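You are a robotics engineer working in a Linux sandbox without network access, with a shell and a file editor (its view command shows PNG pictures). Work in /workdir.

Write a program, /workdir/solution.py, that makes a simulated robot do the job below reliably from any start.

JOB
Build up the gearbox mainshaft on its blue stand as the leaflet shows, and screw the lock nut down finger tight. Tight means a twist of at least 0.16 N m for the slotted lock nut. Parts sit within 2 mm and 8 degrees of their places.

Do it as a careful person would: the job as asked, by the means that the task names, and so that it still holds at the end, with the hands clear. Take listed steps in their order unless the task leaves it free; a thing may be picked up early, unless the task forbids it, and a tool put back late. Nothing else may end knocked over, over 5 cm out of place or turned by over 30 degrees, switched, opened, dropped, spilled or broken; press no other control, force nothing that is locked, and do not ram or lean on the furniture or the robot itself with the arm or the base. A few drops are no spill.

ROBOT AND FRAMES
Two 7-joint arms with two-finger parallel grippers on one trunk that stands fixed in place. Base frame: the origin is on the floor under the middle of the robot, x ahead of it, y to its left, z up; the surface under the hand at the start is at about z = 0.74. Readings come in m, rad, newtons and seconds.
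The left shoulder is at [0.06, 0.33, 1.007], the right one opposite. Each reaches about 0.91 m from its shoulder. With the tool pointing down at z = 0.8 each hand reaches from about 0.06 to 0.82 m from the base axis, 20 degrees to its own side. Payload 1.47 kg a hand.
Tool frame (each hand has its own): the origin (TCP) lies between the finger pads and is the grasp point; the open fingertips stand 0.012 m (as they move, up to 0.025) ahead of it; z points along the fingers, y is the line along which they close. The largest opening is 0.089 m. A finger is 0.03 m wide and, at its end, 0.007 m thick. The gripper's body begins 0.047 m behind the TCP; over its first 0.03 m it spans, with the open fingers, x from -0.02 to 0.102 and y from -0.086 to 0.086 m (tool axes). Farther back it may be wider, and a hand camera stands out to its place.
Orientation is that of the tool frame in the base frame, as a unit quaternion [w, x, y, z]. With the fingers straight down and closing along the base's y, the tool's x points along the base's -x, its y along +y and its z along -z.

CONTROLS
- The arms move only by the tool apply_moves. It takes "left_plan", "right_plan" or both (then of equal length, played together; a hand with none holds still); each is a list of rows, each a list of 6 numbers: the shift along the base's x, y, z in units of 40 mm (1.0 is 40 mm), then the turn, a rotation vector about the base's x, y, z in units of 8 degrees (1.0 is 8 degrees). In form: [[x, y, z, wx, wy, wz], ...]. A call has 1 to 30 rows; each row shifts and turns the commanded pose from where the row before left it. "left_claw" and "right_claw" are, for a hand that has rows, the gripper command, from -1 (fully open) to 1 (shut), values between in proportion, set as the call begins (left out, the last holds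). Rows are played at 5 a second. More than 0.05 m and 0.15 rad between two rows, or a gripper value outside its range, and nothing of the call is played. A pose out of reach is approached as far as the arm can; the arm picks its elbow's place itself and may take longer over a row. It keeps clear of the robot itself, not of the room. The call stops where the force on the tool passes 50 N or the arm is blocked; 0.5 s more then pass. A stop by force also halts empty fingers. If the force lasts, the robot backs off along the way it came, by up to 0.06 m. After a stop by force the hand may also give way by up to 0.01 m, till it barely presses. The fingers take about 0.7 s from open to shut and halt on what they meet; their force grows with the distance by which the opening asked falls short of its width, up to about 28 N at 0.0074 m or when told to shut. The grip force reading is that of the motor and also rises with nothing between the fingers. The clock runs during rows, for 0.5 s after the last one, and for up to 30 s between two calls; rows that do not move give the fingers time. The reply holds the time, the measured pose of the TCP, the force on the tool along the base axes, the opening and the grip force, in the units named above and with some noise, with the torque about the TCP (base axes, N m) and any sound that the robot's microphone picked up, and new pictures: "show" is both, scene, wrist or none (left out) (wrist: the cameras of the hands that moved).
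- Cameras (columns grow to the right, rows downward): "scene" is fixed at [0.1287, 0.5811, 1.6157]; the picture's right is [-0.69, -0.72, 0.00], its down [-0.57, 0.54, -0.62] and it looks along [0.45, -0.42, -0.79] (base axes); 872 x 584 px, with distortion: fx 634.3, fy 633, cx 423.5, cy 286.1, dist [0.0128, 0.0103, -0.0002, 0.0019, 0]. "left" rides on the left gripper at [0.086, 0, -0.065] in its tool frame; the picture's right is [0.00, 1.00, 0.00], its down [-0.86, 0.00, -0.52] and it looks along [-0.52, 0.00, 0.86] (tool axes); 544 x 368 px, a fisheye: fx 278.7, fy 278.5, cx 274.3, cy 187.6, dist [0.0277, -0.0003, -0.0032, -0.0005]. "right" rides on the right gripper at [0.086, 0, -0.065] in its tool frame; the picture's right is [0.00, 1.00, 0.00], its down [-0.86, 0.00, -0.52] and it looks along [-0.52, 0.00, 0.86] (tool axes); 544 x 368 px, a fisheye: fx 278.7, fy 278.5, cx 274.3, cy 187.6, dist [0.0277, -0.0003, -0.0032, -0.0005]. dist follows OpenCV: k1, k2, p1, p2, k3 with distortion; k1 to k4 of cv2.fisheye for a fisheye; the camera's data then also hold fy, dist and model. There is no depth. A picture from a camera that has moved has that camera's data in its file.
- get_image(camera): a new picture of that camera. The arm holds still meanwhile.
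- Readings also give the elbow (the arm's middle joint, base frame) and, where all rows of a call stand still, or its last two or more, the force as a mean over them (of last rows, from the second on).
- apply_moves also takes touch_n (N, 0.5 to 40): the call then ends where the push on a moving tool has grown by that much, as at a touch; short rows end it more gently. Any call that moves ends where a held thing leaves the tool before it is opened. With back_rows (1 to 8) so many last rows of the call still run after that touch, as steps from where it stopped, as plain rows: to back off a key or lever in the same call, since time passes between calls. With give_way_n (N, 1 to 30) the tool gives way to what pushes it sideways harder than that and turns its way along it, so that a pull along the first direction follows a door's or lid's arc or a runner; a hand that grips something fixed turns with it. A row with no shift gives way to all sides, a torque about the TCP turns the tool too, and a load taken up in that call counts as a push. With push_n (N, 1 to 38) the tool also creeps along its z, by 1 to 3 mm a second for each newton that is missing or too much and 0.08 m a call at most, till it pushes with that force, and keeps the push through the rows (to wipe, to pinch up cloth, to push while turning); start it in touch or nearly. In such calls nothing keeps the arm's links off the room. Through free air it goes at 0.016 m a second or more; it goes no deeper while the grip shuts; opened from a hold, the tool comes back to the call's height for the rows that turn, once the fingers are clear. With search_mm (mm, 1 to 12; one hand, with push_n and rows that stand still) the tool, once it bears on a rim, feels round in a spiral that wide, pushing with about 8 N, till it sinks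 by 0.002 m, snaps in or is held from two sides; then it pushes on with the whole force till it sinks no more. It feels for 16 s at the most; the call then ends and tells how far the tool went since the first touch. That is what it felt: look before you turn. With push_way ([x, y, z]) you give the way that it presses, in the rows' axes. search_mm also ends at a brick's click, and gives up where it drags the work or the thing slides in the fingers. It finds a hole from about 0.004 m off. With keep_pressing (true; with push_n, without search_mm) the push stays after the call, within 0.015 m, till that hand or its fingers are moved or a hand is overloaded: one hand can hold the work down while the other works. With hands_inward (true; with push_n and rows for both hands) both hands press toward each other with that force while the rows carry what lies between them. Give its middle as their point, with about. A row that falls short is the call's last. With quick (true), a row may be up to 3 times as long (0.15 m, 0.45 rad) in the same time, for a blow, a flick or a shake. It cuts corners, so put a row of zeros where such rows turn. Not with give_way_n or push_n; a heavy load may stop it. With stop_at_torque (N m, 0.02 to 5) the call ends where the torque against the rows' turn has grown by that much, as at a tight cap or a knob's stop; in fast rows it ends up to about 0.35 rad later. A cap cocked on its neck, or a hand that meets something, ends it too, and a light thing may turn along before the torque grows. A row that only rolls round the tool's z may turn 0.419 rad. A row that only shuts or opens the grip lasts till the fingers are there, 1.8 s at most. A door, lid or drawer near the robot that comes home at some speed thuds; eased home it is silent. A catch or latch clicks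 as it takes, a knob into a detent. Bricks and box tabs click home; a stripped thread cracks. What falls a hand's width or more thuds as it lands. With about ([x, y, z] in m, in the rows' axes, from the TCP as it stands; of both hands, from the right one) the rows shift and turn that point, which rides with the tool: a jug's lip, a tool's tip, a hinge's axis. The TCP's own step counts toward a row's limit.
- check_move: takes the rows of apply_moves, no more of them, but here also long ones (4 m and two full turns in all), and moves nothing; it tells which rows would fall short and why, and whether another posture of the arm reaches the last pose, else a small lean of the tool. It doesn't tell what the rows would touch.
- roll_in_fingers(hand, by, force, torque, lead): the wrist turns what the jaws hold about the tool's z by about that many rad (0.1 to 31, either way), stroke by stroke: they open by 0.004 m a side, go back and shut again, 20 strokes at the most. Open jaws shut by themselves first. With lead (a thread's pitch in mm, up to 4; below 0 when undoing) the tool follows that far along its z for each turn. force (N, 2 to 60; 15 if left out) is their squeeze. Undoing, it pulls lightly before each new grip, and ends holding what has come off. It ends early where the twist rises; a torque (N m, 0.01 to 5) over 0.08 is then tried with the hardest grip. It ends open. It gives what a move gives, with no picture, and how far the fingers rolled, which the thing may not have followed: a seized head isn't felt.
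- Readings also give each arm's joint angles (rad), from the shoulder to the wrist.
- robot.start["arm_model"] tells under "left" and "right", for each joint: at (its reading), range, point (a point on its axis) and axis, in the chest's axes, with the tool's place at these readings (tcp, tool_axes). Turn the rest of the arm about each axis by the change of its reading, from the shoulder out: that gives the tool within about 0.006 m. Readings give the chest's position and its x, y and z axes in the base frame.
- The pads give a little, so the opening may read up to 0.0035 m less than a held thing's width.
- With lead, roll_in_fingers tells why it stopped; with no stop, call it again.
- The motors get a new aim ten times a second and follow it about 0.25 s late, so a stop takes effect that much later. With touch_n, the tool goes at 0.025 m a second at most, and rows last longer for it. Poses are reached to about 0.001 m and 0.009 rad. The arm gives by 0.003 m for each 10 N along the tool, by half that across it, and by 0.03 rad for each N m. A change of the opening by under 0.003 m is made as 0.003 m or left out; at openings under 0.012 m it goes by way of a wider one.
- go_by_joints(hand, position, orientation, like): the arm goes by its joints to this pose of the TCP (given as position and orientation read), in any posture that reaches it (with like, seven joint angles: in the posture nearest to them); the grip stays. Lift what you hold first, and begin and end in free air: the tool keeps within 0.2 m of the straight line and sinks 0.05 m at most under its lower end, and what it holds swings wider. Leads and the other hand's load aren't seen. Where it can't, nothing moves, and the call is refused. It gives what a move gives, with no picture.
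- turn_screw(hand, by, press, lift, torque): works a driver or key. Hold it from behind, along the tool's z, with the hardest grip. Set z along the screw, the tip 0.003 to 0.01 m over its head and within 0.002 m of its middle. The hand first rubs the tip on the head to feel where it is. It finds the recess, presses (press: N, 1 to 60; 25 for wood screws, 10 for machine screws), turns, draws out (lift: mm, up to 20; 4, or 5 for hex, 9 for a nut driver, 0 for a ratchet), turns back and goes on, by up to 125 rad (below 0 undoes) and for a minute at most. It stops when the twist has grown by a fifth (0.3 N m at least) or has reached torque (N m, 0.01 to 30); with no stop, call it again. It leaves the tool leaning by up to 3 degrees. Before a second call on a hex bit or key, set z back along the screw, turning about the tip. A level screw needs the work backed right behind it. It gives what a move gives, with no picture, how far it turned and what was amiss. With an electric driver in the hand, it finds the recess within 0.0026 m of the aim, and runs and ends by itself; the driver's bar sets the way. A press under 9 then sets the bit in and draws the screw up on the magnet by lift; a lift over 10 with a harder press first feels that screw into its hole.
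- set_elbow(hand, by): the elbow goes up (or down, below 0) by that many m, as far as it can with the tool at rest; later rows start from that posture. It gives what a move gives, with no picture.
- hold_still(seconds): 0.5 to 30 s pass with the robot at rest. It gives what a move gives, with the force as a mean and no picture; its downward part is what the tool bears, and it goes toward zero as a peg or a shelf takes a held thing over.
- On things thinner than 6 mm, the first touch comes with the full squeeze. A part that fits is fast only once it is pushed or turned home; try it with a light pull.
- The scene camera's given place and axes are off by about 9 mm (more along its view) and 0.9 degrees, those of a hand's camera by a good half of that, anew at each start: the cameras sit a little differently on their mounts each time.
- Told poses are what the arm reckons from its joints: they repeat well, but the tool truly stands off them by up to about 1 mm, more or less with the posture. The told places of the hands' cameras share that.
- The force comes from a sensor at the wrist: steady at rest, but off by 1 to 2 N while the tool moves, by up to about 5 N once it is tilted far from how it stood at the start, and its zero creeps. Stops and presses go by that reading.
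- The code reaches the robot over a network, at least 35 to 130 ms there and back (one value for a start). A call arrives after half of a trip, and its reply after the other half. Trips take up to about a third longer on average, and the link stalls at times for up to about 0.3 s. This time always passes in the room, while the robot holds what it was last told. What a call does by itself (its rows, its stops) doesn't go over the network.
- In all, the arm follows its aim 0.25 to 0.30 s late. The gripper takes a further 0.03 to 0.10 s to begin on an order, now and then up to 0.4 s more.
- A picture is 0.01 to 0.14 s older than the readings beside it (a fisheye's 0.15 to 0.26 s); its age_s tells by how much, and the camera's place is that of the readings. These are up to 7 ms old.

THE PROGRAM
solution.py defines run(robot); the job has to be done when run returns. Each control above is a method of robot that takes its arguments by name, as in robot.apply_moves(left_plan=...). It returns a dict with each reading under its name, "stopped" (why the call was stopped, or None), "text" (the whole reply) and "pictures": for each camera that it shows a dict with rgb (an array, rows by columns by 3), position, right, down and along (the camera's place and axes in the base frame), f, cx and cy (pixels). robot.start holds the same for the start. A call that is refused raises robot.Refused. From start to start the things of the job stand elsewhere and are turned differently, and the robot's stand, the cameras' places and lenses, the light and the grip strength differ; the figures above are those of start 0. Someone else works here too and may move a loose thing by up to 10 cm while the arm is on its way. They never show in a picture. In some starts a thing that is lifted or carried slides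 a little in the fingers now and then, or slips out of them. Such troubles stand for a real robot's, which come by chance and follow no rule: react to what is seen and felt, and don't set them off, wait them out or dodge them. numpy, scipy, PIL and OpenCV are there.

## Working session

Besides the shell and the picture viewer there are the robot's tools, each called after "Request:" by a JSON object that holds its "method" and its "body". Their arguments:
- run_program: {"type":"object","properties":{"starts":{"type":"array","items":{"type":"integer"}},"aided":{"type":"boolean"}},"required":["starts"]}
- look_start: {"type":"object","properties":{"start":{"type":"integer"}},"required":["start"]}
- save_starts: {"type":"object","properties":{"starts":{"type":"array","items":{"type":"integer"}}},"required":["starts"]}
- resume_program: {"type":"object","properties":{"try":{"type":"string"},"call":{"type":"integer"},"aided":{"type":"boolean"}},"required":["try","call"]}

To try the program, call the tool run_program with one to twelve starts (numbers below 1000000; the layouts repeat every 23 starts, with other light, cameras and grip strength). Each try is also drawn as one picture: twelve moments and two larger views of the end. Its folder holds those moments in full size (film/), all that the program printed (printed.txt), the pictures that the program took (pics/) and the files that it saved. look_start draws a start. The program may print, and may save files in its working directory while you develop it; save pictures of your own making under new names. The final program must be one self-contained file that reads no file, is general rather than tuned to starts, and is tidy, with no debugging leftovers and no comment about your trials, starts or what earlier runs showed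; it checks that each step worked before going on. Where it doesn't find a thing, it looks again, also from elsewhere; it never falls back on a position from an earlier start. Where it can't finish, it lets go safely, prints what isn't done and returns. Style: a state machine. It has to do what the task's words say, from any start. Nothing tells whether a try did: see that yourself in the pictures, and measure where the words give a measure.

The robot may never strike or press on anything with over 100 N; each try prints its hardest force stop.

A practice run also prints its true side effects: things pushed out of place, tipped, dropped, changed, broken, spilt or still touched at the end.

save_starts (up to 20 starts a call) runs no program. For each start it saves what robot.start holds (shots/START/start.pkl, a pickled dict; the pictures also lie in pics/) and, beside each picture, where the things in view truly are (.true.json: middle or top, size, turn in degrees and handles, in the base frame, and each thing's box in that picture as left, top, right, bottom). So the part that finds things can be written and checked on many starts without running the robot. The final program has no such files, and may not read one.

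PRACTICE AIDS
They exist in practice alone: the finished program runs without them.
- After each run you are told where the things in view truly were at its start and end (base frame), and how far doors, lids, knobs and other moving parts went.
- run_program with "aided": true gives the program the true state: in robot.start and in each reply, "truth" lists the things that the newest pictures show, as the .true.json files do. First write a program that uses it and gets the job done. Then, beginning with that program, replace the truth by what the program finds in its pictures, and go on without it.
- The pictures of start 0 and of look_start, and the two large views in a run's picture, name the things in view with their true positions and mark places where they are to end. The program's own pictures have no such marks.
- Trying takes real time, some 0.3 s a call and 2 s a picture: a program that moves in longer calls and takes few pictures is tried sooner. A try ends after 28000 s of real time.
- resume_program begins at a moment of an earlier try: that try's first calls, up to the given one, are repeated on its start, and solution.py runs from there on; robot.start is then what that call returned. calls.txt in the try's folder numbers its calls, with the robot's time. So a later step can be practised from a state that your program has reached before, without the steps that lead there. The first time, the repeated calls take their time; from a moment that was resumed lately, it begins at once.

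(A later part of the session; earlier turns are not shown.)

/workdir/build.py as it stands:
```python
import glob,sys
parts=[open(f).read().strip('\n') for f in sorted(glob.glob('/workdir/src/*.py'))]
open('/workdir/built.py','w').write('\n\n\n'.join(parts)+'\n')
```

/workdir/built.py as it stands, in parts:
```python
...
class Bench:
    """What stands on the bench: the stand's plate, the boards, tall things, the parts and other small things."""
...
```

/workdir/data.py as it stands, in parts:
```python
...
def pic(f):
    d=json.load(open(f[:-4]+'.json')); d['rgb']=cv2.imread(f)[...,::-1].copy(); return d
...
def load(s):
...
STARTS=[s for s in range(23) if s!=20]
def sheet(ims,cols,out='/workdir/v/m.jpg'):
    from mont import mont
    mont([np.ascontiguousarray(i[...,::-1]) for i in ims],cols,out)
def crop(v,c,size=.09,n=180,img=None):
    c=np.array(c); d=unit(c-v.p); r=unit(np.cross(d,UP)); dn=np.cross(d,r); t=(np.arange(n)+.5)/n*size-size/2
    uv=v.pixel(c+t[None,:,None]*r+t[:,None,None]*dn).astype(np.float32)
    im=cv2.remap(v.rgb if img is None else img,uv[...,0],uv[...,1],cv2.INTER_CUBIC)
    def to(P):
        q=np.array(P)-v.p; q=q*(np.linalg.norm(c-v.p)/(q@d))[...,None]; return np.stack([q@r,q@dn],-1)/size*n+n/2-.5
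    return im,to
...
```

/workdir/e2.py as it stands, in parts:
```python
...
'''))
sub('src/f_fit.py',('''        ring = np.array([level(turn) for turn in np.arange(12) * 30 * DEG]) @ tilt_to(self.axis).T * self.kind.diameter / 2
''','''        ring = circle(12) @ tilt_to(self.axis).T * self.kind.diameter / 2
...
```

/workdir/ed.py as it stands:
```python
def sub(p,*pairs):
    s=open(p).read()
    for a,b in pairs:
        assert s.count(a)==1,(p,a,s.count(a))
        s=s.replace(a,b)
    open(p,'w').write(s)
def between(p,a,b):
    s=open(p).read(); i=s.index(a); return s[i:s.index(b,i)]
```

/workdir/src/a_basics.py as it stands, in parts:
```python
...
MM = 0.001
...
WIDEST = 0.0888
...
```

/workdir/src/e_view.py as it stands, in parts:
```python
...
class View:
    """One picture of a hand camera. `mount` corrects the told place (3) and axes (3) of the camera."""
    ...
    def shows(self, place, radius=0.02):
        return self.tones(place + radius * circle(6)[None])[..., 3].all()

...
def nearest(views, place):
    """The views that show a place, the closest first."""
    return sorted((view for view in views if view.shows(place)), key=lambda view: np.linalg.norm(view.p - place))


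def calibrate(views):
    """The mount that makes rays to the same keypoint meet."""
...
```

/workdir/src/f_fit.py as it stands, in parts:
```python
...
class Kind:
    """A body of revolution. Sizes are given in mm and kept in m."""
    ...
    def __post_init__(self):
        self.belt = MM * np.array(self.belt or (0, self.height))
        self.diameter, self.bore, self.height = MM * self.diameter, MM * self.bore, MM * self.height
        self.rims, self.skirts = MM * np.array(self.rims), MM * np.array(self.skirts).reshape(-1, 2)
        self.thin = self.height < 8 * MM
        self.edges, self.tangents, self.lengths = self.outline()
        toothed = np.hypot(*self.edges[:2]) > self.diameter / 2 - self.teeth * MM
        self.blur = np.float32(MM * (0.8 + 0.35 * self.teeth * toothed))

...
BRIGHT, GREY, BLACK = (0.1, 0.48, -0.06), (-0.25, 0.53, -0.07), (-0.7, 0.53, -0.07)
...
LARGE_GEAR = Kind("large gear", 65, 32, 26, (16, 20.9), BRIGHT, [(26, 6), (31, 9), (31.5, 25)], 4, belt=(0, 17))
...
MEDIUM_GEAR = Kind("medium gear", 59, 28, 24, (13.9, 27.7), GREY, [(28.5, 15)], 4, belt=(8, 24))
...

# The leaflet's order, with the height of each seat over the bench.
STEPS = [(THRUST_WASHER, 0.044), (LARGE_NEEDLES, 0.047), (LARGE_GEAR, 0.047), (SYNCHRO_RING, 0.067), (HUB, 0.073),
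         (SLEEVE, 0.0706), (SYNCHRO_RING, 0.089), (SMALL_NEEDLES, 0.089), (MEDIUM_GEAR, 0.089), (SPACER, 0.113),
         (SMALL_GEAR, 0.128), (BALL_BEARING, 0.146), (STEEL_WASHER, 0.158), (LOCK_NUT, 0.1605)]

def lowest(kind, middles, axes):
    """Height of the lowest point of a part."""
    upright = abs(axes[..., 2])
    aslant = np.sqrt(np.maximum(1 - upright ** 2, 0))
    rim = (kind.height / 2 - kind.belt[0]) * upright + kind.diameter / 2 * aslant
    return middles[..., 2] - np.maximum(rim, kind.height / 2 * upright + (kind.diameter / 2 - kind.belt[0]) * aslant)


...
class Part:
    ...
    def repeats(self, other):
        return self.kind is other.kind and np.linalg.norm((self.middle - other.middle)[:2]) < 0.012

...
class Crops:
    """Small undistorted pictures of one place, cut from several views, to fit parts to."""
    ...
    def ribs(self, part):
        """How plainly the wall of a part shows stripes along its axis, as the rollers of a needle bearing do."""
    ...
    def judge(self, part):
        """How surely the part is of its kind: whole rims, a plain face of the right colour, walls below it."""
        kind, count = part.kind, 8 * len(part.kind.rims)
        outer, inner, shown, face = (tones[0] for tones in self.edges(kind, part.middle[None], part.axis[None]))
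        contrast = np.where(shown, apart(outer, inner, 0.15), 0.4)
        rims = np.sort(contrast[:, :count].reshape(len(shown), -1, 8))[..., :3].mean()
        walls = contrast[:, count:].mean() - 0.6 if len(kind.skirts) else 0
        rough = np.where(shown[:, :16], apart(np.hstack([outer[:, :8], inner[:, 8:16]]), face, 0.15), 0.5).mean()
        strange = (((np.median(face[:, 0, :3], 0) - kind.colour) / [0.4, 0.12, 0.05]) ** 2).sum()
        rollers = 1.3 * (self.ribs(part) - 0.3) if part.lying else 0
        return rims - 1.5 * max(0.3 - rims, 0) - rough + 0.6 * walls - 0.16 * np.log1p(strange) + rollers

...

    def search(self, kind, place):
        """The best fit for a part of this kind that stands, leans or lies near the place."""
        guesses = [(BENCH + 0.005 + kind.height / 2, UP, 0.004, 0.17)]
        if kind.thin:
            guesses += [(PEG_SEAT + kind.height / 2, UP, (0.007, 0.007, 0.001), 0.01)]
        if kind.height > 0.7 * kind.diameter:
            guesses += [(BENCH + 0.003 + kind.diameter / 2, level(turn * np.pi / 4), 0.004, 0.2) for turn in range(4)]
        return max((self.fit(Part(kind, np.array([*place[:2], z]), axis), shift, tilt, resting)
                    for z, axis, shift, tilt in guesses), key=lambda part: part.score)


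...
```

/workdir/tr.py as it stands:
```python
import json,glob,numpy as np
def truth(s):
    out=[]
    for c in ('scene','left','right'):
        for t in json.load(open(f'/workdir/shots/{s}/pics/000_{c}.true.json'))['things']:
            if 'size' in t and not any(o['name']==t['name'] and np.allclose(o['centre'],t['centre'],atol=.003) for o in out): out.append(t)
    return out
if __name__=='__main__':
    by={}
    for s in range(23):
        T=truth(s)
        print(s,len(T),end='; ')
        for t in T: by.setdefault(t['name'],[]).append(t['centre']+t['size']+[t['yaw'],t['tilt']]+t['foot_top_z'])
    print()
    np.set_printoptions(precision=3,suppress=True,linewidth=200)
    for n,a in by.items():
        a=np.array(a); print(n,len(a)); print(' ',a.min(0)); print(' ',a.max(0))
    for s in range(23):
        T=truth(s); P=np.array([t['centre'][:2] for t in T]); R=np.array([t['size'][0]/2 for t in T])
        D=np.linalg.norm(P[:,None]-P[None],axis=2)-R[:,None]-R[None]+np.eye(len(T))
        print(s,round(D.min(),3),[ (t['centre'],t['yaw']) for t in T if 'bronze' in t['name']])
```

Request:
{"method": "run_program", "body": {"starts": [110,108,94,96,98,100]}}

```text
start 110: the program ran to its end; ended at 1104 s after 666 calls; force stops 0; side effects: none; picture: runs/025_start110/film.png
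truly, at the start (base frame, m): bronze thrust washer middle [0.67, -0.004, 0.759], turned -89.0 degrees; large needle bearing middle [0.375, 0.02, 0.753], turned -27.0 degrees; large gear middle [0.728, 0.515, 0.761], turned 84.0 degrees; brass synchro ring middle [0.751, 0.088, 0.761], turned -89.0 degrees; splined hub middle [0.565, 0.628, 0.748], turned 162.0 degrees; grooved sleeve middle [0.654, 0.303, 0.759], turned 77.0 degrees; brass synchro ring middle [0.753, -0.002, 0.761], turned -89.0 degrees; small needle bearing middle [0.766, 0.203, 0.752], turned -100.0 degrees; medium gear middle [0.44, 0.218, 0.752], turned 161.0 degrees; black spacer middle [0.711, -0.065, 0.752], turned -85.0 degrees; small gear middle [0.641, 0.424, 0.757], turned 42.0 degrees; ball bearing middle [0.435, 0.119, 0.746], turned -10.0 degrees; steel washer middle [0.535, -0.007, 0.759], turned -89.0 degrees; slotted lock nut middle [0.555, 0.532, 0.752], turned 120.0 degrees
truly, at the end (base frame, m): large gear middle [0.64, 0.227, 0.8], turned 16.0 degrees; grooved sleeve middle [0.64, 0.227, 0.821], turned 69.0 degrees; brass synchro ring middle [0.64, 0.227, 0.832], turned 144.0 degrees; medium gear middle [0.64, 0.227, 0.841], turned 176.0 degrees; black spacer middle [0.64, 0.227, 0.86], turned -79.0 degrees; small gear middle [0.64, 0.227, 0.877], turned 58.0 degrees; ball bearing middle [0.64, 0.227, 0.892], turned 36.0 degrees; steel washer middle [0.64, 0.227, 0.899], turned -43.0 degrees; slotted lock nut middle [0.64, 0.227, 0.907], turned -98.0 degrees; parts board middle [0.635, 0.427, 0.751], turned -90.0 degrees
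bronze thrust washer: -0.5 mm from its seat
large needle bearing: -0.5 mm from its seat
large gear: -0.2 mm from its seat
brass synchro ring: -0.3 mm from its seat
splined hub: -0.3 mm from its seat
grooved sleeve: -0.8 mm from its seat
brass synchro ring: -0.3 mm from its seat
small needle bearing: -0.3 mm from its seat
medium gear: +0.1 mm from its seat
black spacer: -0.1 mm from its seat
small gear: +0.1 mm from its seat
ball bearing: +0.2 mm from its seat
steel washer: +0.2 mm from its seat
slotted lock nut: +9.7 mm from its seat
slotted lock nut: +0.9 mm from its seat
The mainshaft is built up and the lock nut is tight.

start 108: the program ran to its end; ended at 1123 s after 721 calls; force stops 0; side effects: none; picture: runs/025_start108/film.png
truly, at the start (base frame, m): bronze thrust washer middle [0.657, -0.089, 0.759], turned -72.0 degrees; large needle bearing middle [0.84, -0.119, 0.753], turned -108.0 degrees; large gear middle [0.8, 0.486, 0.758], turned 157.0 degrees; brass synchro ring middle [0.707, 0.023, 0.761], turned -72.0 degrees; splined hub middle [0.755, 0.302, 0.756], turned -69.0 degrees; grooved sleeve middle [0.76, 0.147, 0.75], turned -79.0 degrees; brass synchro ring middle [0.735, -0.062, 0.761], turned -72.0 degrees; small needle bearing middle [0.441, 0.146, 0.752], turned -167.0 degrees; medium gear middle [0.423, 0.28, 0.752], turned -44.0 degrees; black spacer middle [0.468, -0.039, 0.755], turned 43.0 degrees; small gear middle [0.624, 0.454, 0.757], turned -165.0 degrees; ball bearing middle [0.547, 0.163, 0.746], turned 32.0 degrees; steel washer middle [0.528, -0.131, 0.759], turned -72.0 degrees; slotted lock nut middle [0.524, 0.264, 0.751], turned -112.0 degrees
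truly, at the end (base frame, m): large gear middle [0.639, 0.177, 0.8], turned 65.0 degrees; grooved sleeve middle [0.64, 0.177, 0.821], turned 129.0 degrees; brass synchro ring middle [0.64, 0.177, 0.832], turned 165.0 degrees; medium gear middle [0.64, 0.177, 0.841], turned -19.0 degrees; black spacer middle [0.64, 0.177, 0.86], turned 83.0 degrees; small gear middle [0.64, 0.177, 0.877], turned -119.0 degrees; ball bearing middle [0.64, 0.177, 0.892], turned 52.0 degrees; steel washer middle [0.64, 0.177, 0.899], turned -43.0 degrees; slotted lock nut middle [0.64, 0.177, 0.907], turned -128.0 degrees
bronze thrust washer: -0.2 mm from its seat
large needle bearing: -0.5 mm from its seat
large gear: -0.6 mm from its seat
brass synchro ring: -0.7 mm from its seat
splined hub: -0.2 mm from its seat
grooved sleeve: -0.8 mm from its seat
brass synchro ring: -1.0 mm from its seat
small needle bearing: -0.4 mm from its seat
medium gear: -0.1 mm from its seat
black spacer: -0.2 mm from its seat
small gear: +0.2 mm from its seat
ball bearing: +0.2 mm from its seat
steel washer: +0.1 mm from its seat
slotted lock nut: +9.6 mm from its seat
slotted lock nut: +0.8 mm from its seat
The mainshaft is built up and the lock nut is tight.

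start 94: the program ran to its end; ended at 1285 s after 850 calls; force stops 0; side effects: none; picture: runs/025_start94/film.png
truly, at the start (base frame, m): bronze thrust washer middle [0.617, -0.1, 0.759], turned -100.0 degrees; large needle bearing middle [0.738, 0.16, 0.753], turned -77.0 degrees; large gear middle [0.671, 0.454, 0.761], turned 103.0 degrees; brass synchro ring middle [0.714, -0.026, 0.761], turned -100.0 degrees; splined hub middle [0.526, 0.179, 0.748], turned -88.0 degrees; grooved sleeve middle [0.472, 0.344, 0.756], turned 165.0 degrees; brass synchro ring middle [0.698, -0.115, 0.761], turned -100.0 degrees; small needle bearing middle [0.658, 0.019, 0.76], turned 146.0 degrees; medium gear middle [0.367, 0.38, 0.752], turned 93.0 degrees; black spacer middle [0.616, -0.164, 0.752], turned -1.0 degrees; small gear middle [0.771, 0.469, 0.757], turned -38.0 degrees; ball bearing middle [0.436, 0.143, 0.746], turned -37.0 degrees; steel washer middle [0.484, -0.076, 0.759], turned -100.0 degrees; slotted lock nut middle [0.63, 0.245, 0.746], turned 18.0 degrees; parts board middle [0.6, -0.052, 0.751], turned -100.0 degrees
truly, at the end (base frame, m): large gear middle [0.64, 0.178, 0.8], turned 69.0 degrees; grooved sleeve middle [0.64, 0.177, 0.821], turned -152.0 degrees; brass synchro ring middle [0.64, 0.177, 0.832], turned -116.0 degrees; medium gear middle [0.64, 0.177, 0.841], turned 97.0 degrees; black spacer middle [0.64, 0.177, 0.86], turned 0.0 degrees; small gear middle [0.64, 0.177, 0.877], turned 178.0 degrees; ball bearing middle [0.64, 0.177, 0.892], turned -17.0 degrees; steel washer middle [0.64, 0.177, 0.899], turned -45.0 degrees; slotted lock nut middle [0.64, 0.177, 0.907], turned 22.0 degrees; parts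 board middle [0.635, 0.377, 0.751], turned -90.0 degrees
bronze thrust washer: -0.1 mm from its seat
large needle bearing: -0.8 mm from its seat
large gear: it is not where it was seen
large gear: -0.4 mm from its seat
brass synchro ring: -1.0 mm from its seat
splined hub: the splined hub slipped out of the fingers
splined hub: -0.3 mm from its seat
grooved sleeve: -0.6 mm from its seat
brass synchro ring: -0.9 mm from its seat
small needle bearing: the small needle bearing slipped out of the fingers
small needle bearing: -0.7 mm from its seat
medium gear: -0.3 mm from its seat
black spacer: -0.2 mm from its seat
small gear: -0.2 mm from its seat
ball bearing: -0.1 mm from its seat
steel washer: -0.1 mm from its seat
slotted lock nut: +9.4 mm from its seat
slotted lock nut: +0.4 mm from its seat
The mainshaft is built up and the lock nut is tight.

start 96: the program ran to its end; ended at 1393 s after 830 calls; force stops 0; side effects: none; picture: runs/025_start96/film.png
truly, at the start (base frame, m): bronze thrust washer middle [0.53, -0.125, 0.759], turned -93.0 degrees; large needle bearing middle [0.452, 0.141, 0.753], turned -167.0 degrees; large gear middle [0.545, 0.167, 0.753], turned 94.0 degrees; brass synchro ring middle [0.617, -0.039, 0.761], turned -93.0 degrees; splined hub middle [0.471, 0.376, 0.753], turned -88.0 degrees; grooved sleeve middle [0.766, 0.121, 0.75], turned 125.0 degrees; brass synchro ring middle [0.613, -0.129, 0.761], turned -93.0 degrees; small needle bearing middle [0.374, 0.017, 0.76], turned 35.0 degrees; medium gear middle [0.656, 0.464, 0.752], turned 25.0 degrees; black spacer middle [0.434, -0.039, 0.755], turned 26.0 degrees; small gear middle [0.526, 0.457, 0.749], turned 134.0 degrees; ball bearing middle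 [0.627, -0.263, 0.746], turned -11.0 degrees; steel washer middle [0.395, -0.118, 0.759], turned -93.0 degrees; slotted lock nut middle [0.764, 0.462, 0.746], turned -18.0 degrees
truly, at the end (base frame, m): large gear middle [0.64, 0.127, 0.8], turned 116.0 degrees; grooved sleeve middle [0.64, 0.127, 0.821], turned 109.0 degrees; brass synchro ring middle [0.64, 0.127, 0.832], turned -123.0 degrees; small needle bearing middle [0.64, 0.127, 0.841], turned -134.0 degrees; medium gear middle [0.64, 0.128, 0.847], turned 92.0 degrees; black spacer middle [0.434, -0.039, 0.755], turned 26.0 degrees; small gear middle [0.526, 0.457, 0.749], turned 134.0 degrees; ball bearing middle [0.627, -0.263, 0.746], turned -11.0 degrees; steel washer middle [0.395, -0.118, 0.759], turned -93.0 degrees; slotted lock nut middle [0.764, 0.462, 0.746], turned -18.0 degrees
bronze thrust washer: +0.0 mm from its seat
large needle bearing: -0.5 mm from its seat
large gear: it is not where it was seen
large gear: -0.4 mm from its seat
brass synchro ring: -0.3 mm from its seat
splined hub: -0.1 mm from its seat
grooved sleeve: -0.5 mm from its seat
brass synchro ring: -0.9 mm from its seat
small needle bearing: -0.6 mm from its seat
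medium gear: the medium gear slipped out of the fingers
medium gear: +5.7 mm from its seat
medium gear: +5.7 mm from its seat
medium gear: +5.5 mm from its seat
medium gear: +5.8 mm from its seat
medium gear: +5.5 mm from its seat
medium gear: +5.8 mm from its seat
medium gear: +5.6 mm from its seat
medium gear: +5.6 mm from its seat
medium gear: +5.6 mm from its seat
medium gear: +5.5 mm from its seat
Not done: medium gear, black spacer, small gear, ball bearing, steel washer, slotted lock nut

start 98: the program ran to its end; ended at 1063 s after 673 calls; force stops 0; side effects: none; picture: runs/025_start98/film.png
truly, at the start (base frame, m): bronze thrust washer middle [0.612, -0.171, 0.759], turned -92.0 degrees; large needle bearing middle [0.703, -0.276, 0.753], turned -24.0 degrees; large gear middle [0.674, 0.334, 0.761], turned 69.0 degrees; brass synchro ring middle [0.697, -0.084, 0.761], turned -92.0 degrees; splined hub middle [0.622, 0.462, 0.748], turned 164.0 degrees; grooved sleeve middle [0.527, 0.058, 0.75], turned 33.0 degrees; brass synchro ring middle [0.695, -0.174, 0.761], turned -92.0 degrees; small needle bearing middle [0.559, -0.049, 0.76], turned 72.0 degrees; medium gear middle [0.578, 0.309, 0.76], turned 36.0 degrees; black spacer middle [0.746, 0.132, 0.747], turned -103.0 degrees; small gear middle [0.627, 0.17, 0.755], turned 130.0 degrees; ball bearing middle [0.755, 0.049, 0.746], turned 57.0 degrees; steel washer middle [0.477, -0.167, 0.759], turned -92.0 degrees; slotted lock nut middle [0.468, 0.18, 0.746], turned 143.0 degrees
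truly, at the end (base frame, m): large gear middle [0.64, 0.077, 0.8], turned 62.0 degrees; grooved sleeve middle [0.64, 0.077, 0.821], turned 11.0 degrees; brass synchro ring middle [0.64, 0.077, 0.832], turned -131.0 degrees; medium gear middle [0.64, 0.077, 0.841], turned 45.0 degrees; black spacer middle [0.64, 0.077, 0.86], turned -112.0 degrees; small gear middle [0.64, 0.077, 0.877], turned 179.0 degrees; ball bearing middle [0.64, 0.077, 0.892], turned 72.0 degrees; steel washer middle [0.64, 0.077, 0.899], turned -72.0 degrees; slotted lock nut middle [0.64, 0.077, 0.907], turned -155.0 degrees
bronze thrust washer: -0.2 mm from its seat
large needle bearing: -0.8 mm from its seat
large gear: -0.3 mm from its seat
brass synchro ring: -0.4 mm from its seat
splined hub: +0.1 mm from its seat
grooved sleeve: -0.5 mm from its seat
brass synchro ring: -0.6 mm from its seat
small needle bearing: -0.4 mm from its seat
medium gear: -0.1 mm from its seat
black spacer: -0.3 mm from its seat
small gear: +0.0 mm from its seat
ball bearing: +0.0 mm from its seat
steel washer: +0.0 mm from its seat
slotted lock nut: +9.7 mm from its seat
slotted lock nut: +0.6 mm from its seat
The mainshaft is built up and the lock nut is tight.

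start 100: the program ran to its end; ended at 1176 s after 733 calls; force stops 0; side effects: none; picture: runs/025_start100/film.png
truly, at the start (base frame, m): bronze thrust washer middle [0.66, 0.032, 0.759], turned -90.0 degrees; large needle bearing middle [0.334, 0.13, 0.753], turned -88.0 degrees; large gear middle [0.438, 0.497, 0.753], turned 130.0 degrees; brass synchro ring middle [0.743, 0.122, 0.761], turned -90.0 degrees; splined hub middle [0.663, 0.554, 0.756], turned -175.0 degrees; grooved sleeve middle [0.546, 0.251, 0.75], turned 39.0 degrees; brass synchro ring middle [0.743, 0.032, 0.761], turned -90.0 degrees; small needle bearing middle [0.41, 0.196, 0.752], turned 162.0 degrees; medium gear middle [0.439, 0.366, 0.752], turned -11.0 degrees; black spacer middle [0.787, -0.049, 0.747], turned 11.0 degrees; small gear middle [0.769, 0.259, 0.749], turned 7.0 degrees; ball bearing middle [0.427, 0.278, 0.746], turned 10.0 degrees; steel washer middle [0.525, 0.032, 0.759], turned -90.0 degrees; slotted lock nut middle [0.725, 0.349, 0.746], turned 90.0 degrees; yellow hose middle [0.558, -0.243, 0.743]
truly, at the end (base frame, m): large gear middle [0.641, 0.277, 0.8], turned 46.0 degrees; grooved sleeve middle [0.64, 0.277, 0.821], turned 8.0 degrees; brass synchro ring middle [0.64, 0.277, 0.832], turned -137.0 degrees; medium gear middle [0.64, 0.277, 0.841], turned -7.0 degrees; black spacer middle [0.64, 0.277, 0.86], turned -24.0 degrees; small gear middle [0.64, 0.277, 0.877], turned -2.0 degrees; ball bearing middle [0.64, 0.277, 0.892], turned 36.0 degrees; steel washer middle [0.64, 0.277, 0.899], turned -43.0 degrees; slotted lock nut middle [0.64, 0.277, 0.907], turned 81.0 degrees
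bronze thrust washer: -0.1 mm from its seat
large needle bearing: -0.4 mm from its seat
large gear: it is not where it was seen
large gear: +0.0 mm from its seat
brass synchro ring: -0.5 mm from its seat
splined hub: -0.1 mm from its seat
grooved sleeve: -0.3 mm from its seat
brass synchro ring: -0.7 mm from its seat
small needle bearing: +0.1 mm from its seat
medium gear: +0.1 mm from its seat
black spacer: +0.0 mm from its seat
small gear: +0.3 mm from its seat
ball bearing: +0.3 mm from its seat
steel washer: +0.3 mm from its seat
slotted lock nut: +9.9 mm from its seat
slotted lock nut: +1.0 mm from its seat
The mainshaft is built up and the lock nut is tight.
```

```bash
cd /workdir; ls runs/025_start96/pics | tr '\n' ' ' | sed 's/_left//g; s/\.png//g' | tr ' ' '\n' | grep -v json | tr '\n' ' ' | cut -c1-700; cat data.py rl.py | head -70
```

```text
000 000_right 000_scene 007 011 014 018 022 025 029 032 038 041 045 048 052 057 060 075 078 083 102 123 129 133 148 174 177 184 187 190 194 197 200 204 207 211 214 218 221 224 230 233 237 251 267 271 275 291 309 312 317 332 361 366 371 388 413 417 421 437 455 458 462 479 495 498 502 519 522 525 528 531 534 537 540 544 547 551 554 557 563 566 570 584 607 639 669 704 736 767 806 835 863 
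from built import *
import glob,json,pickle,os,sys,time
from tr import truth
np.set_printoptions(precision=3,suppress=True,linewidth=170)
def pic(f):
    d=json.load(open(f[:-4]+'.json')); d['rgb']=cv2.imread(f)[...,::-1].copy(); return d
def rundir(s): return sorted(glob.glob(f'/workdir/runs/01[89]_start{s}'))[-1]
NAMES=['washer','needle','gear','ring','hub','sleeve','spacer','bearing','nut']
def load(s):
    d=rundir(s); fs=sorted(glob.glob(d+'/pics/*left.png'))[1:]; log=json.load(open(d+'/log.json')); del fs[13]; assert len(fs)==len(log)
    cf=f'/workdir/cache/cal{s}.pkl'
    if not os.path.exists(cf):
        vs=[View(pic(f),np.zeros(6),WIDEST) for f,l in zip(fs,log) if l['tag']=='survey']
        t=time.process_time(); m,P=calibrate(vs); pickle.dump((m,P),open(cf,'wb'))
        m2,_=calibrate(vs[::2]); m3,_=calibrate(vs[1::2])
        print(s,len(P),round(time.process_time()-t,1),(m[:3]*1e3).round(1),(m[3:]/DEG).round(2),((m2-m3)[:3]*1e3).round(1),((m2-m3)[3:]/DEG).round(2))
    m,P=pickle.load(open(cf,'rb'))
    vs=[View(pic(f),m,WIDEST) for f in fs]
    for v,l,f in zip(vs,log,fs): v.tag=l['tag']; v.truth=l['truth']; v.file=f
    survey=[v for v in vs if v.tag=='survey']; T={}
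    for v in survey:
        for t in v.truth:
            if 'size' in t: T[t['name']+str(np.round(t['centre'],2))]=t
    parts=[t for t in T.values() if any(n in t['name'] for n in NAMES)]
    for t in parts: t['views']=[v for v in vs if v.tag==t['name']+str(t['centre'])]
    return dict(survey=survey,parts=parts,others=[t for t in T.values() if 'views' not in t],P=P,mount=m)
STARTS=[s for s in range(23) if s!=20]
def sheet(ims,cols,out='/workdir/v/m.jpg'):
    from mont import mont
    mont([np.ascontiguousarray(i[...,::-1]) for i in ims],cols,out)
def crop(v,c,size=.09,n=180,img=None):
    c=np.array(c); d=unit(c-v.p); r=unit(np.cross(d,UP)); dn=np.cross(d,r); t=(np.arange(n)+.5)/n*size-size/2
    uv=v.pixel(c+t[None,:,None]*r+t[:,None,None]*dn).astype(np.float32)
    im=cv2.remap(v.rgb if img is None else img,uv[...,0],uv[...,1],cv2.INTER_CUBIC)
    def to(P):
        q=np.array(P)-v.p; q=q*(np.linalg.norm(c-v.p)/(q@d))[...,None]; return np.stack([q@r,q@dn],-1)/size*n+n/2-.5
    return im,to
if __name__=='__main__':
    for s in STARTS[int(sys.argv[1])::2]: load(s)
"""Helpers to load pictures of a dev run."""
from data import *
import re
def run_views(d):
    """All left views of a run, calibrated on the first 13, with the log text before each."""
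    fs=sorted(glob.glob(d+'/pics/*left.png'),key=lambda f:int(f.split('/')[-1].split('_')[0]))[1:]
    L=open(d+'/log.txt').read().split('\n'); idx=[i for i,l in enumerate(L) if ' image left' in l]
    cf=d+'/mount.pkl'
    if not os.path.exists(cf):
        n=sum(i<[k for k,l in enumerate(L) if l.startswith('   found')][0] for i in idx)
        pickle.dump(calibrate([View(pic(f),np.zeros(6),WIDEST) for f in fs[:n]]),open(cf,'wb'))
    m=pickle.load(open(cf,'rb'))
    class Lazy:
        def __init__(s,f,i):
            s.f,s.i=f,i; s.before=L[max(0,i-3):i]; s.after=L[i+1:i+4]; s.state=[l for l in L[:i] if l.startswith('==')][-1]
        def view(s): return View(pic(s.f),m,float(re.findall(r' w=([0-9.]+)',L[s.i-1])[0]))
    return [Lazy(f,i) for f,i in zip(fs,idx)],L
def vec(s): return np.array([float(x) for x in s.split()])
def ring(im,to,c,r,col,axis=UP):
    P=np.array([level(t) for t in np.arange(24)*15*DEG])@tilt_to(axis).T*r+c
    for q in to(P): cv2.circle(im,(int(q[0]*16),int(q[1]*16)),14,col,-1,cv2.LINE_AA,4)
```

View /workdir/runs/025_start96/film.png

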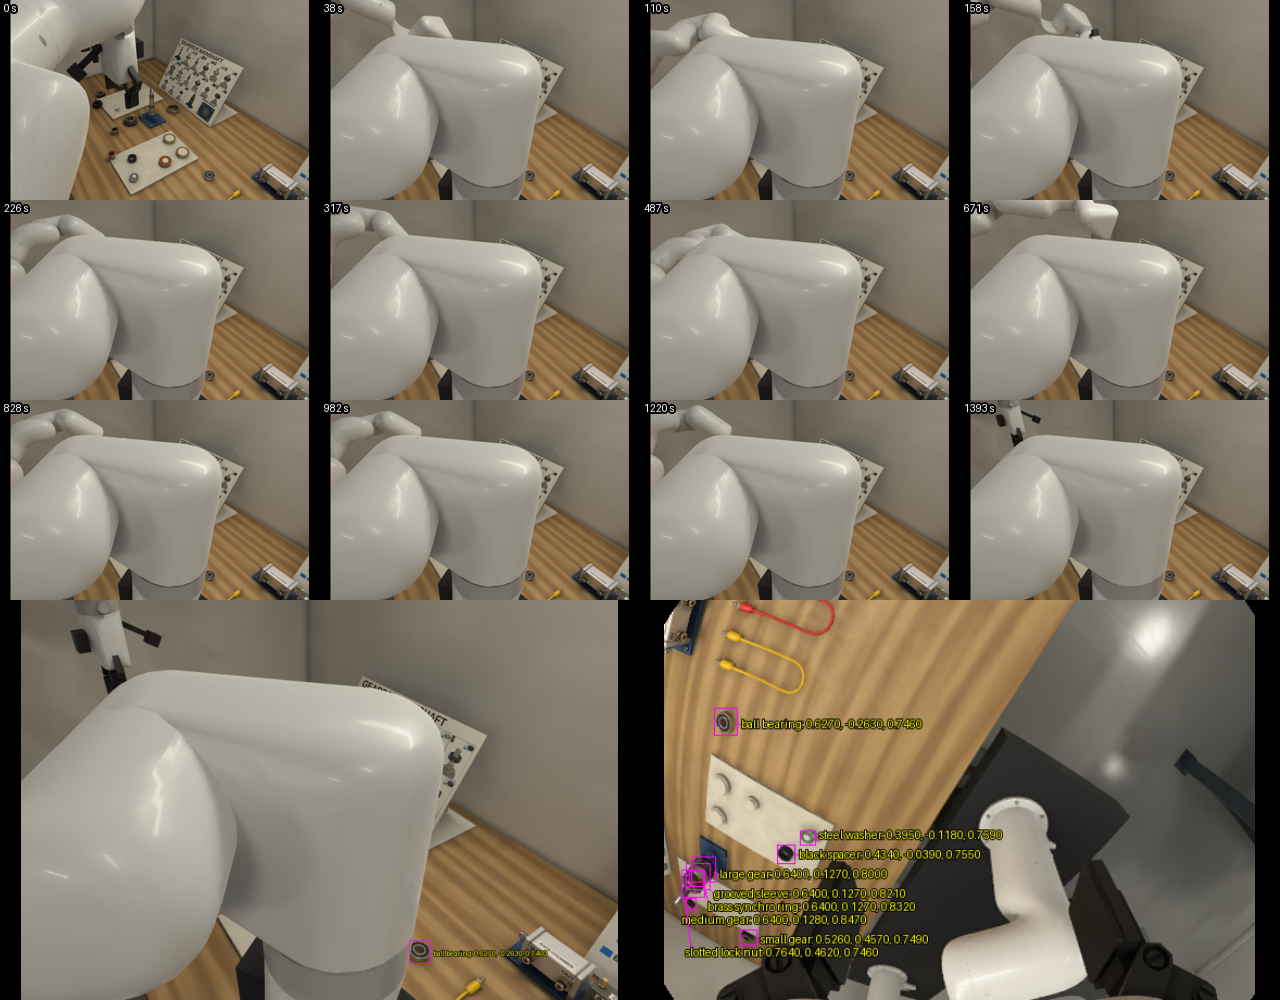

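```bash
cd /workdir && cat > t32.py <<'E'
from data import *
d='runs/025_start96/pics/'
ims=[]
for n in (495,498,502,563,566,570,584,607):
    im=cv2.imread(f'{d}{n}_left.png')[...,::-1]; ims.append(cv2.resize(im[20:340,112:432],None,fx=1.2,fy=1.2,interpolation=cv2.INTER_CUBIC))
sheet(ims,4)
E
python3 t32.py; sed -n 500,520p runs/025_start96/calls.txt | tr '\n' ';'
```

```text
500 705.4 s hold_still;501 705.5 s get_image;502 707.3 s go_by_joints;503 708.4 s hold_still;504 708.5 s get_image;505 710.0 s go_by_joints;506 711.1 s hold_still;507 711.3 s get_image;508 713.7 s go_by_joints;509 714.9 s hold_still;510 715.0 s get_image;511 722.3 s apply_moves;512 723.4 s go_by_joints;513 725.0 s go_by_joints;514 725.8 s go_by_joints;515 727.0 s hold_still;516 727.1 s get_image;517 729.0 s go_by_joints;518 730.1 s hold_still;519 730.2 s get_image;520 731.6 s apply_moves;
```

View /workdir/v/m.jpg

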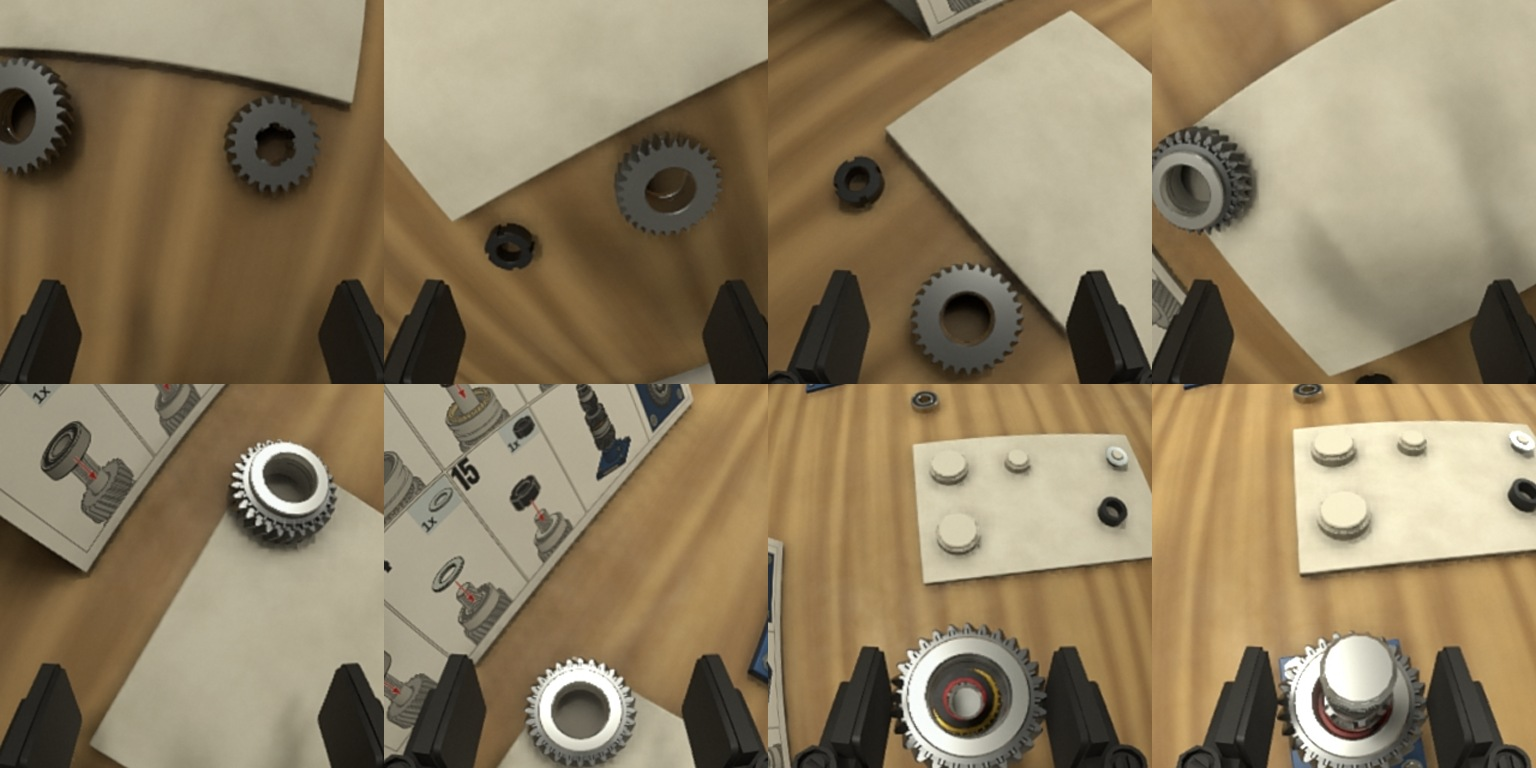

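```bash
cd /workdir && cat > t33.py <<'E'
from data import *
ims=[]
for nm,size in (('ring',.075),('nut',.055),('small gear',.07),('hub',.075),('sleeve',.085),('ball',.06)):
    got=[]
    for s in (1,3,5,7,9,14):
        d=load(s)
        for t in d['parts']:
            if nm in t['name']:
                c=np.array(t['centre'])
                for v in t['views']+d['survey']:
                    if v.shows(c):
                        e=v.p-c; r=np.linalg.norm(e); slant=np.degrees(np.arccos(e[2]/r))
                        got.append((r-0.004*min(slant,60),crop(v,c,size,250)[0]))
    got.sort(key=lambda g:g[0]); ims+=[g[1] for g in got[:3]]
sheet(ims,6)
E
python3 t33.py
```

```text
(no output)
```

View /workdir/v/m.jpg

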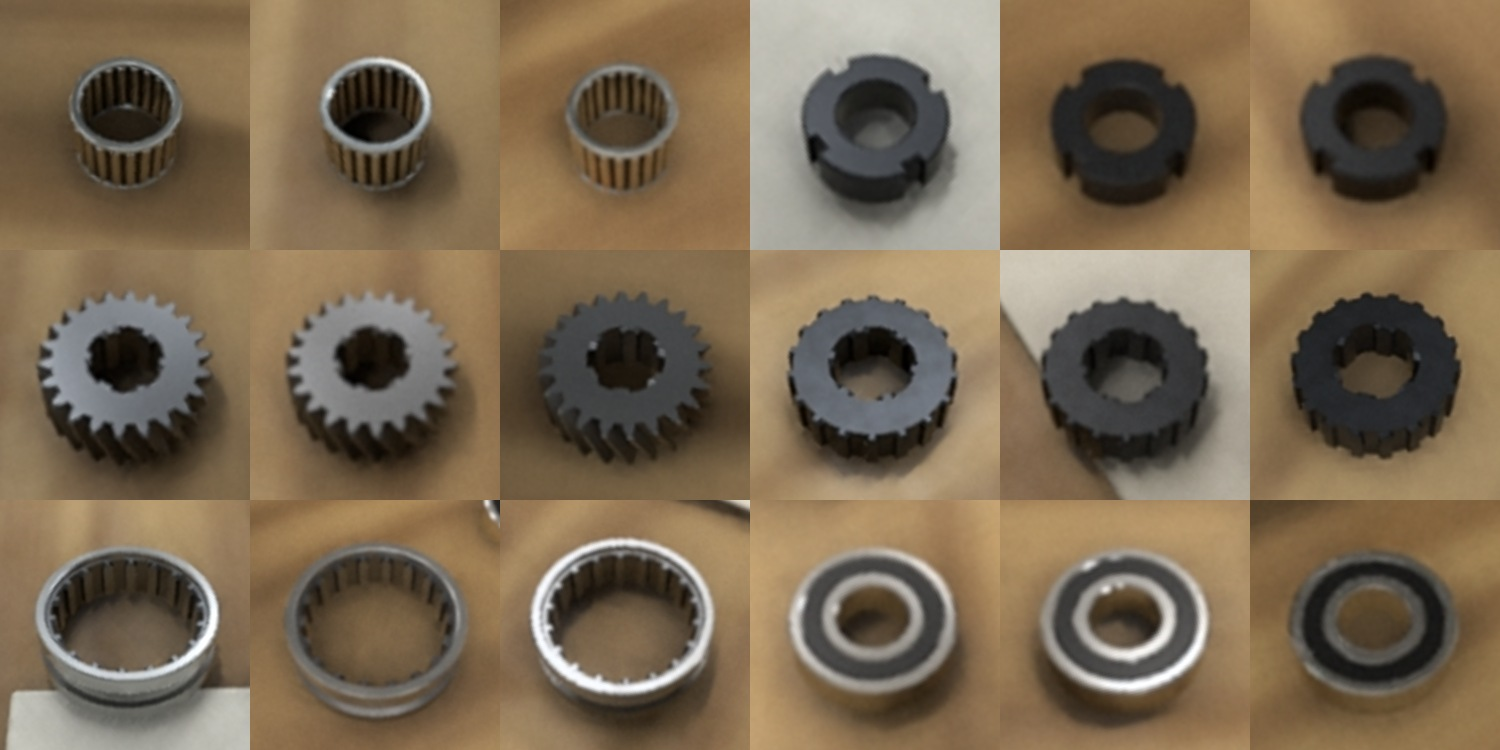

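```bash
cd /workdir && cat > t33.py <<'E'
from data import *
ims=[]
for s in (1,5,9):
    d=load(s)
    for t in sorted([t for t in d['parts'] if 'synchro' in t['name']],key=lambda t:t['centre'][1]):
        c=np.array(t['centre']); got=[]
        for v in t['views']+d['survey']:
            if v.shows(c):
                e=v.p-c; r=np.linalg.norm(e); slant=np.degrees(np.arccos(e[2]/r))
                got.append((r-0.004*min(slant,60),crop(v,c,.07,300)[0]))
        got.sort(key=lambda g:g[0]); ims+=[g[1] for g in got[:1]]
sheet(ims,3)
E
python3 t33.py
```

```text
(no output)
```

View /workdir/v/m.jpg

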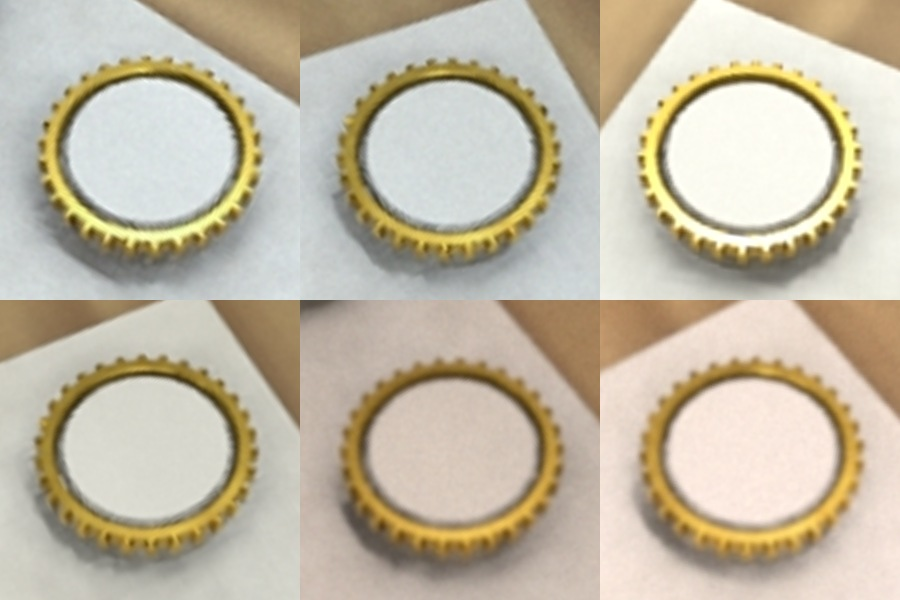

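```bash
cd /workdir && cat > e3.py <<'E'
from ed import *
sub('src/f_fit.py',
('''        self.thin = self.height < 8 * MM
''','''        self.thin, self.tube = self.height < 8 * MM, self.height > 0.7 * self.diameter
'''),
('''
# The leaflet's order''','''
# Only the two gears with a cone differ when they are upside down.
UPSIDE_DOWN = {
    LARGE_GEAR: Kind("large gear", 65, 32, 26, (16, 30.7), GREY, [(31.5, 16)], 4, belt=(9, 26)),
    MEDIUM_GEAR: Kind("medium gear", 59, 28, 24, (14, 20.9), BRIGHT, [(26, 6), (28, 9), (28.5, 23)], 4, belt=(0, 16))}

# The leaflet's order'''),
('''def lowest(kind''','''def ways_up(kind):
    return [kind, UPSIDE_DOWN[kind]] if kind in UPSIDE_DOWN else [kind]


def lowest(kind'''),
('''1.3 * (self.ribs(part) - 0.3) if part.lying else 0''','''1.3 * (self.ribs(part) - 0.3) if part.lying and kind.tube else 0'''),
('''    def search(self, kind, place):
        """The best fit for a part of this kind that stands, leans or lies near the place."""
''','''    def search(self, kind, place, fallen=False):
        """The best fit for a part of this kind that stands, leans or, if it is a tube or has fallen, lies here."""
'''),
('''        if kind.height > 0.7 * kind.diameter:
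''','''        elif kind.tube or fallen:
'''),
('''        return self.kind is other.kind and np''','''        return self.kind.name == other.kind.name and np'''),
)
E
python3 e3.py && python3 build.py && cat > t34.py <<'E'
from data import *
def both(vs,c,kind):
    cr=Crops(vs,c); r=[cr.search(k,c) for k in ways_up(kind)]
    return [cr.judge(p) for p in r],[p.score for p in r]
for nm,kind in (('large gear',LARGE_GEAR),('medium gear',MEDIUM_GEAR)):
    rows=[]
    for s in STARTS[1:]:
        d=load(s); t=[t for t in d['parts'] if t['name']==nm][0]; c=np.array(t['centre'])
        a=both((t['views']+nearest(d['survey'],c))[:2],c,kind); b=both(nearest(d['survey'],c)[:5],c,kind)
        rows.append([a[0][0],a[0][0]-a[0][1],a[1][0]-a[1][1],b[0][0],b[0][0]-b[0][1],b[1][0]-b[1][1]])
    print(nm,'close judge, djudge, dscore | survey judge, djudge, dscore'); print(np.percentile(rows,[0,10,50,100],axis=0))
d='runs/025_start96/pics/'; fs=sorted(glob.glob(d+'*left.png'))[1:]
m=calibrate([View(pic(f),np.zeros(6),WIDEST) for f in fs[:13]]); V=lambda n,w=WIDEST:View(pic(f'{d}{n}_left.png'),m,w)
sv=[V(n) for n in (519,522,525,528,531,534,537,540,544,547,551,554,557)]
B=Bench(sv,[k for k,_ in STEPS[8:]],[],[]); p=B.parts[0]; print(p.kind.name,p.middle,p.score)
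print(both(nearest(sv,p.middle)[:5],p.middle,MEDIUM_GEAR)); print(both([V(563),V(566)],p.middle,MEDIUM_GEAR)); print(both([V(563),V(566),V(570,.075)],p.middle,MEDIUM_GEAR))
E
python3 t34.py; cat ev.py feat.py | head -60
```

```text
large gear close judge, djudge, dscore | survey judge, djudge, dscore
[[ 0.002  0.015 -0.068 -0.083 -0.056 -0.063]
 [ 0.11   0.13   0.004  0.038  0.069 -0.047]
 [ 0.24   0.234  0.055  0.188  0.17   0.017]
 [ 0.459  0.468  0.163  0.281  0.362  0.093]]
medium gear close judge, djudge, dscore | survey judge, djudge, dscore
[[0.002 0.161 0.202 0.01  0.155 0.184]
 [0.168 0.183 0.22  0.07  0.242 0.233]
 [0.355 0.333 0.326 0.28  0.394 0.296]
 [0.519 0.979 0.387 0.49  0.918 0.357]]
medium gear [0.762 0.255 0.755] 0.010874938246331296
([np.float64(-0.1364033969567072), np.float64(0.07154634909781837)], [np.float64(0.2674432745209737), np.float64(0.27282623380732934)])
([np.float64(-0.14939529115859052), np.float64(0.06321663173553169)], [np.float64(0.29363988409550706), np.float64(0.32442652152133683)])
([np.float64(-0.14936602638763913), np.float64(-0.031102435138495005)], [np.float64(0.28253103653590167), np.float64(0.28055404450518173)])
from feat import *
D={f[11:-4]:pickle.load(open(f,'rb')) for f in sorted(glob.glob('cache/feat_*.pkl'))}
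def terms(f):
    k=KN[f['kind']]; n=8*len(k.rims); c=np.where(f['shown'],f['contrast'],.4)
    rims=np.sort(c[:,:n].reshape(len(c),-1,8))[...,:3].mean((1,2))
    walls=c[:,n:].mean(1)-.6 if len(k.skirts) else 0*rims
    rough=np.where(f['shown'][:,:16],f['rough'],.5).mean(1)
    strange=(((np.median(f['face'],0)-k.colour)/[.4,.12,.05])**2).sum()
    return rims,walls,rough,strange
def label(d,f):
    t=min(d['truth'],key=lambda t:np.linalg.norm((f['middle']-t['centre'])[:2]))
    e=np.linalg.norm((f['middle']-t['centre'])[:2])
    return 1 if e<.008 and t['name']==KN[f['kind']].name else (-1 if e<.03 and t['name']==KN[f['kind']].name else 0)
def tilt(f): return np.arccos(min(1,abs(f['axis'][2])))
def peg(d,f): return float(np.linalg.norm(d['pegs']-f['middle'][:2],axis=1).min()<.012)
def base(d,f):
    t=tilt(f); return f['judge']+.3*min(f['clear'],.7)-.3*min(t,.5)*(t<1)+.25*peg(d,f)*(1 if KN[f['kind']].thin else -1)
def assess(score,verbose=True,thr=.12):
    out=[];allm=[]
    for n,d in D.items():
        fs=sorted(((score(d,f),i) for i,f in enumerate(d['fits'])),reverse=True); groups=[]
        for s,i in fs:
            f=d['fits'][i]; g=next((g for g in groups if np.linalg.norm((g[None][1]['middle']-f['middle'])[:2])<.026),None)
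            if g is None: groups.append(g:={None:(s,f)})
            g.setdefault(f['kind'],(s,f))
        K=[KN.index(k) for k in ALL]; S=np.array([[g[k][0] if k in g else -9 for g in groups] for k in K]); r,c=linear_sum_assignment(-S); tot=S[r,c].sum()
        for i,j in zip(r,c):
            f=groups[j][K[i]][1]; S2=S.copy(); S2[np.array(K)==K[i],j]=-9; m=tot-S2[linear_sum_assignment(-S2)].sum(); ok=label(d,f)==1; allm.append(m if ok else -m)
            if not ok or m<thr: out.append(f'{n}:{KN[K[i]].name[:14]} {"ok" if ok else "WRONG"} {m:.2f}'+('' if ok else str(f['middle'].round(2))))
    if verbose: print('; '.join(out))
    allm=np.array(allm); print('wrong',(allm<0).sum(),'margins',np.percentile(allm,[1,2,5,10,50]).round(2))
if __name__=='__main__':
    E=np.array([np.array(d['plate'])-[.640,round((d['plate'][1]-.027)/.05)*.05+.027] for d in D.values()])*1e3; print('plate err',E.mean(0),E.std(0),abs(E).max(0))
    print('missing sites',[(n,t['name']) for n,d in D.items() for t in d['truth'] if not any(label(d,f)==1 and np.linalg.norm((f['middle']-t['centre'])[:2])<.008 for f in d['fits'])])
    assess(base)
"""Caches per-view features of every (site, kind) fit of first surveys."""
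from rl import *
import built
ALL=[k for k,_ in STEPS]; KN=list(dict.fromkeys(ALL))
def features(crops,part):
    kind,count=part.kind,8*len(part.kind.rims)
    outer,inner,shown,face=(t[0] for t in crops.edges(kind,part.middle[None],part.axis[None]))
    return dict(contrast=apart(outer,inner,.15),shown=shown,rough=apart(np.hstack([outer[:,:8],inner[:,8:16]]),face,.15),face=face[:,0,:3],
        facing=abs(unit(crops.eyes-part.middle)@part.axis),dist=np.linalg.norm(crops.eyes-part.middle,axis=1),match=part.score,kind=KN.index(kind),middle=part.middle,axis=part.axis,judge=crops.judge(part))
def first_survey(d):
    if os.path.exists(d+'/log.json'): return load(int(d.split('start')[-1]))['survey']
    V,L=run_views(d); n=[k for k,l in enumerate(L) if l.startswith('   found')][0]
    return [v.view() for v in V if v.i<n]
def layout_truth(s):
    s%=23; f=f'cache/truth{s}.pkl'
    if not os.path.exists(f): pickle.dump([{k:t[k] for k in ('name','centre','tilt','yaw')} for t in load(s)['parts']],open(f,'wb'))
    return pickle.load(open(f,'rb'))
def dirs():
    return [d for d in sorted(glob.glob('runs/01[89]_start*')+glob.glob('runs/02*_start*')) if int(d.split('start')[-1])%23!=20 and (os.path.exists(d+'/log.json') or os.path.exists(d+'/log.txt') and '   found' in open(d+'/log.txt').read())]
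if __name__=='__main__':
    def identify(self,views,sites,kinds,mistakes,bare):
        self.fits=[]
        for site,clearness in sites:
            place=np.array([*site,BENCH+.02]); near=sorted((v for v in views if v.shows(place)),key=lambda v:np.linalg.norm(v.p-place))
            if len(near)<2: continue
```

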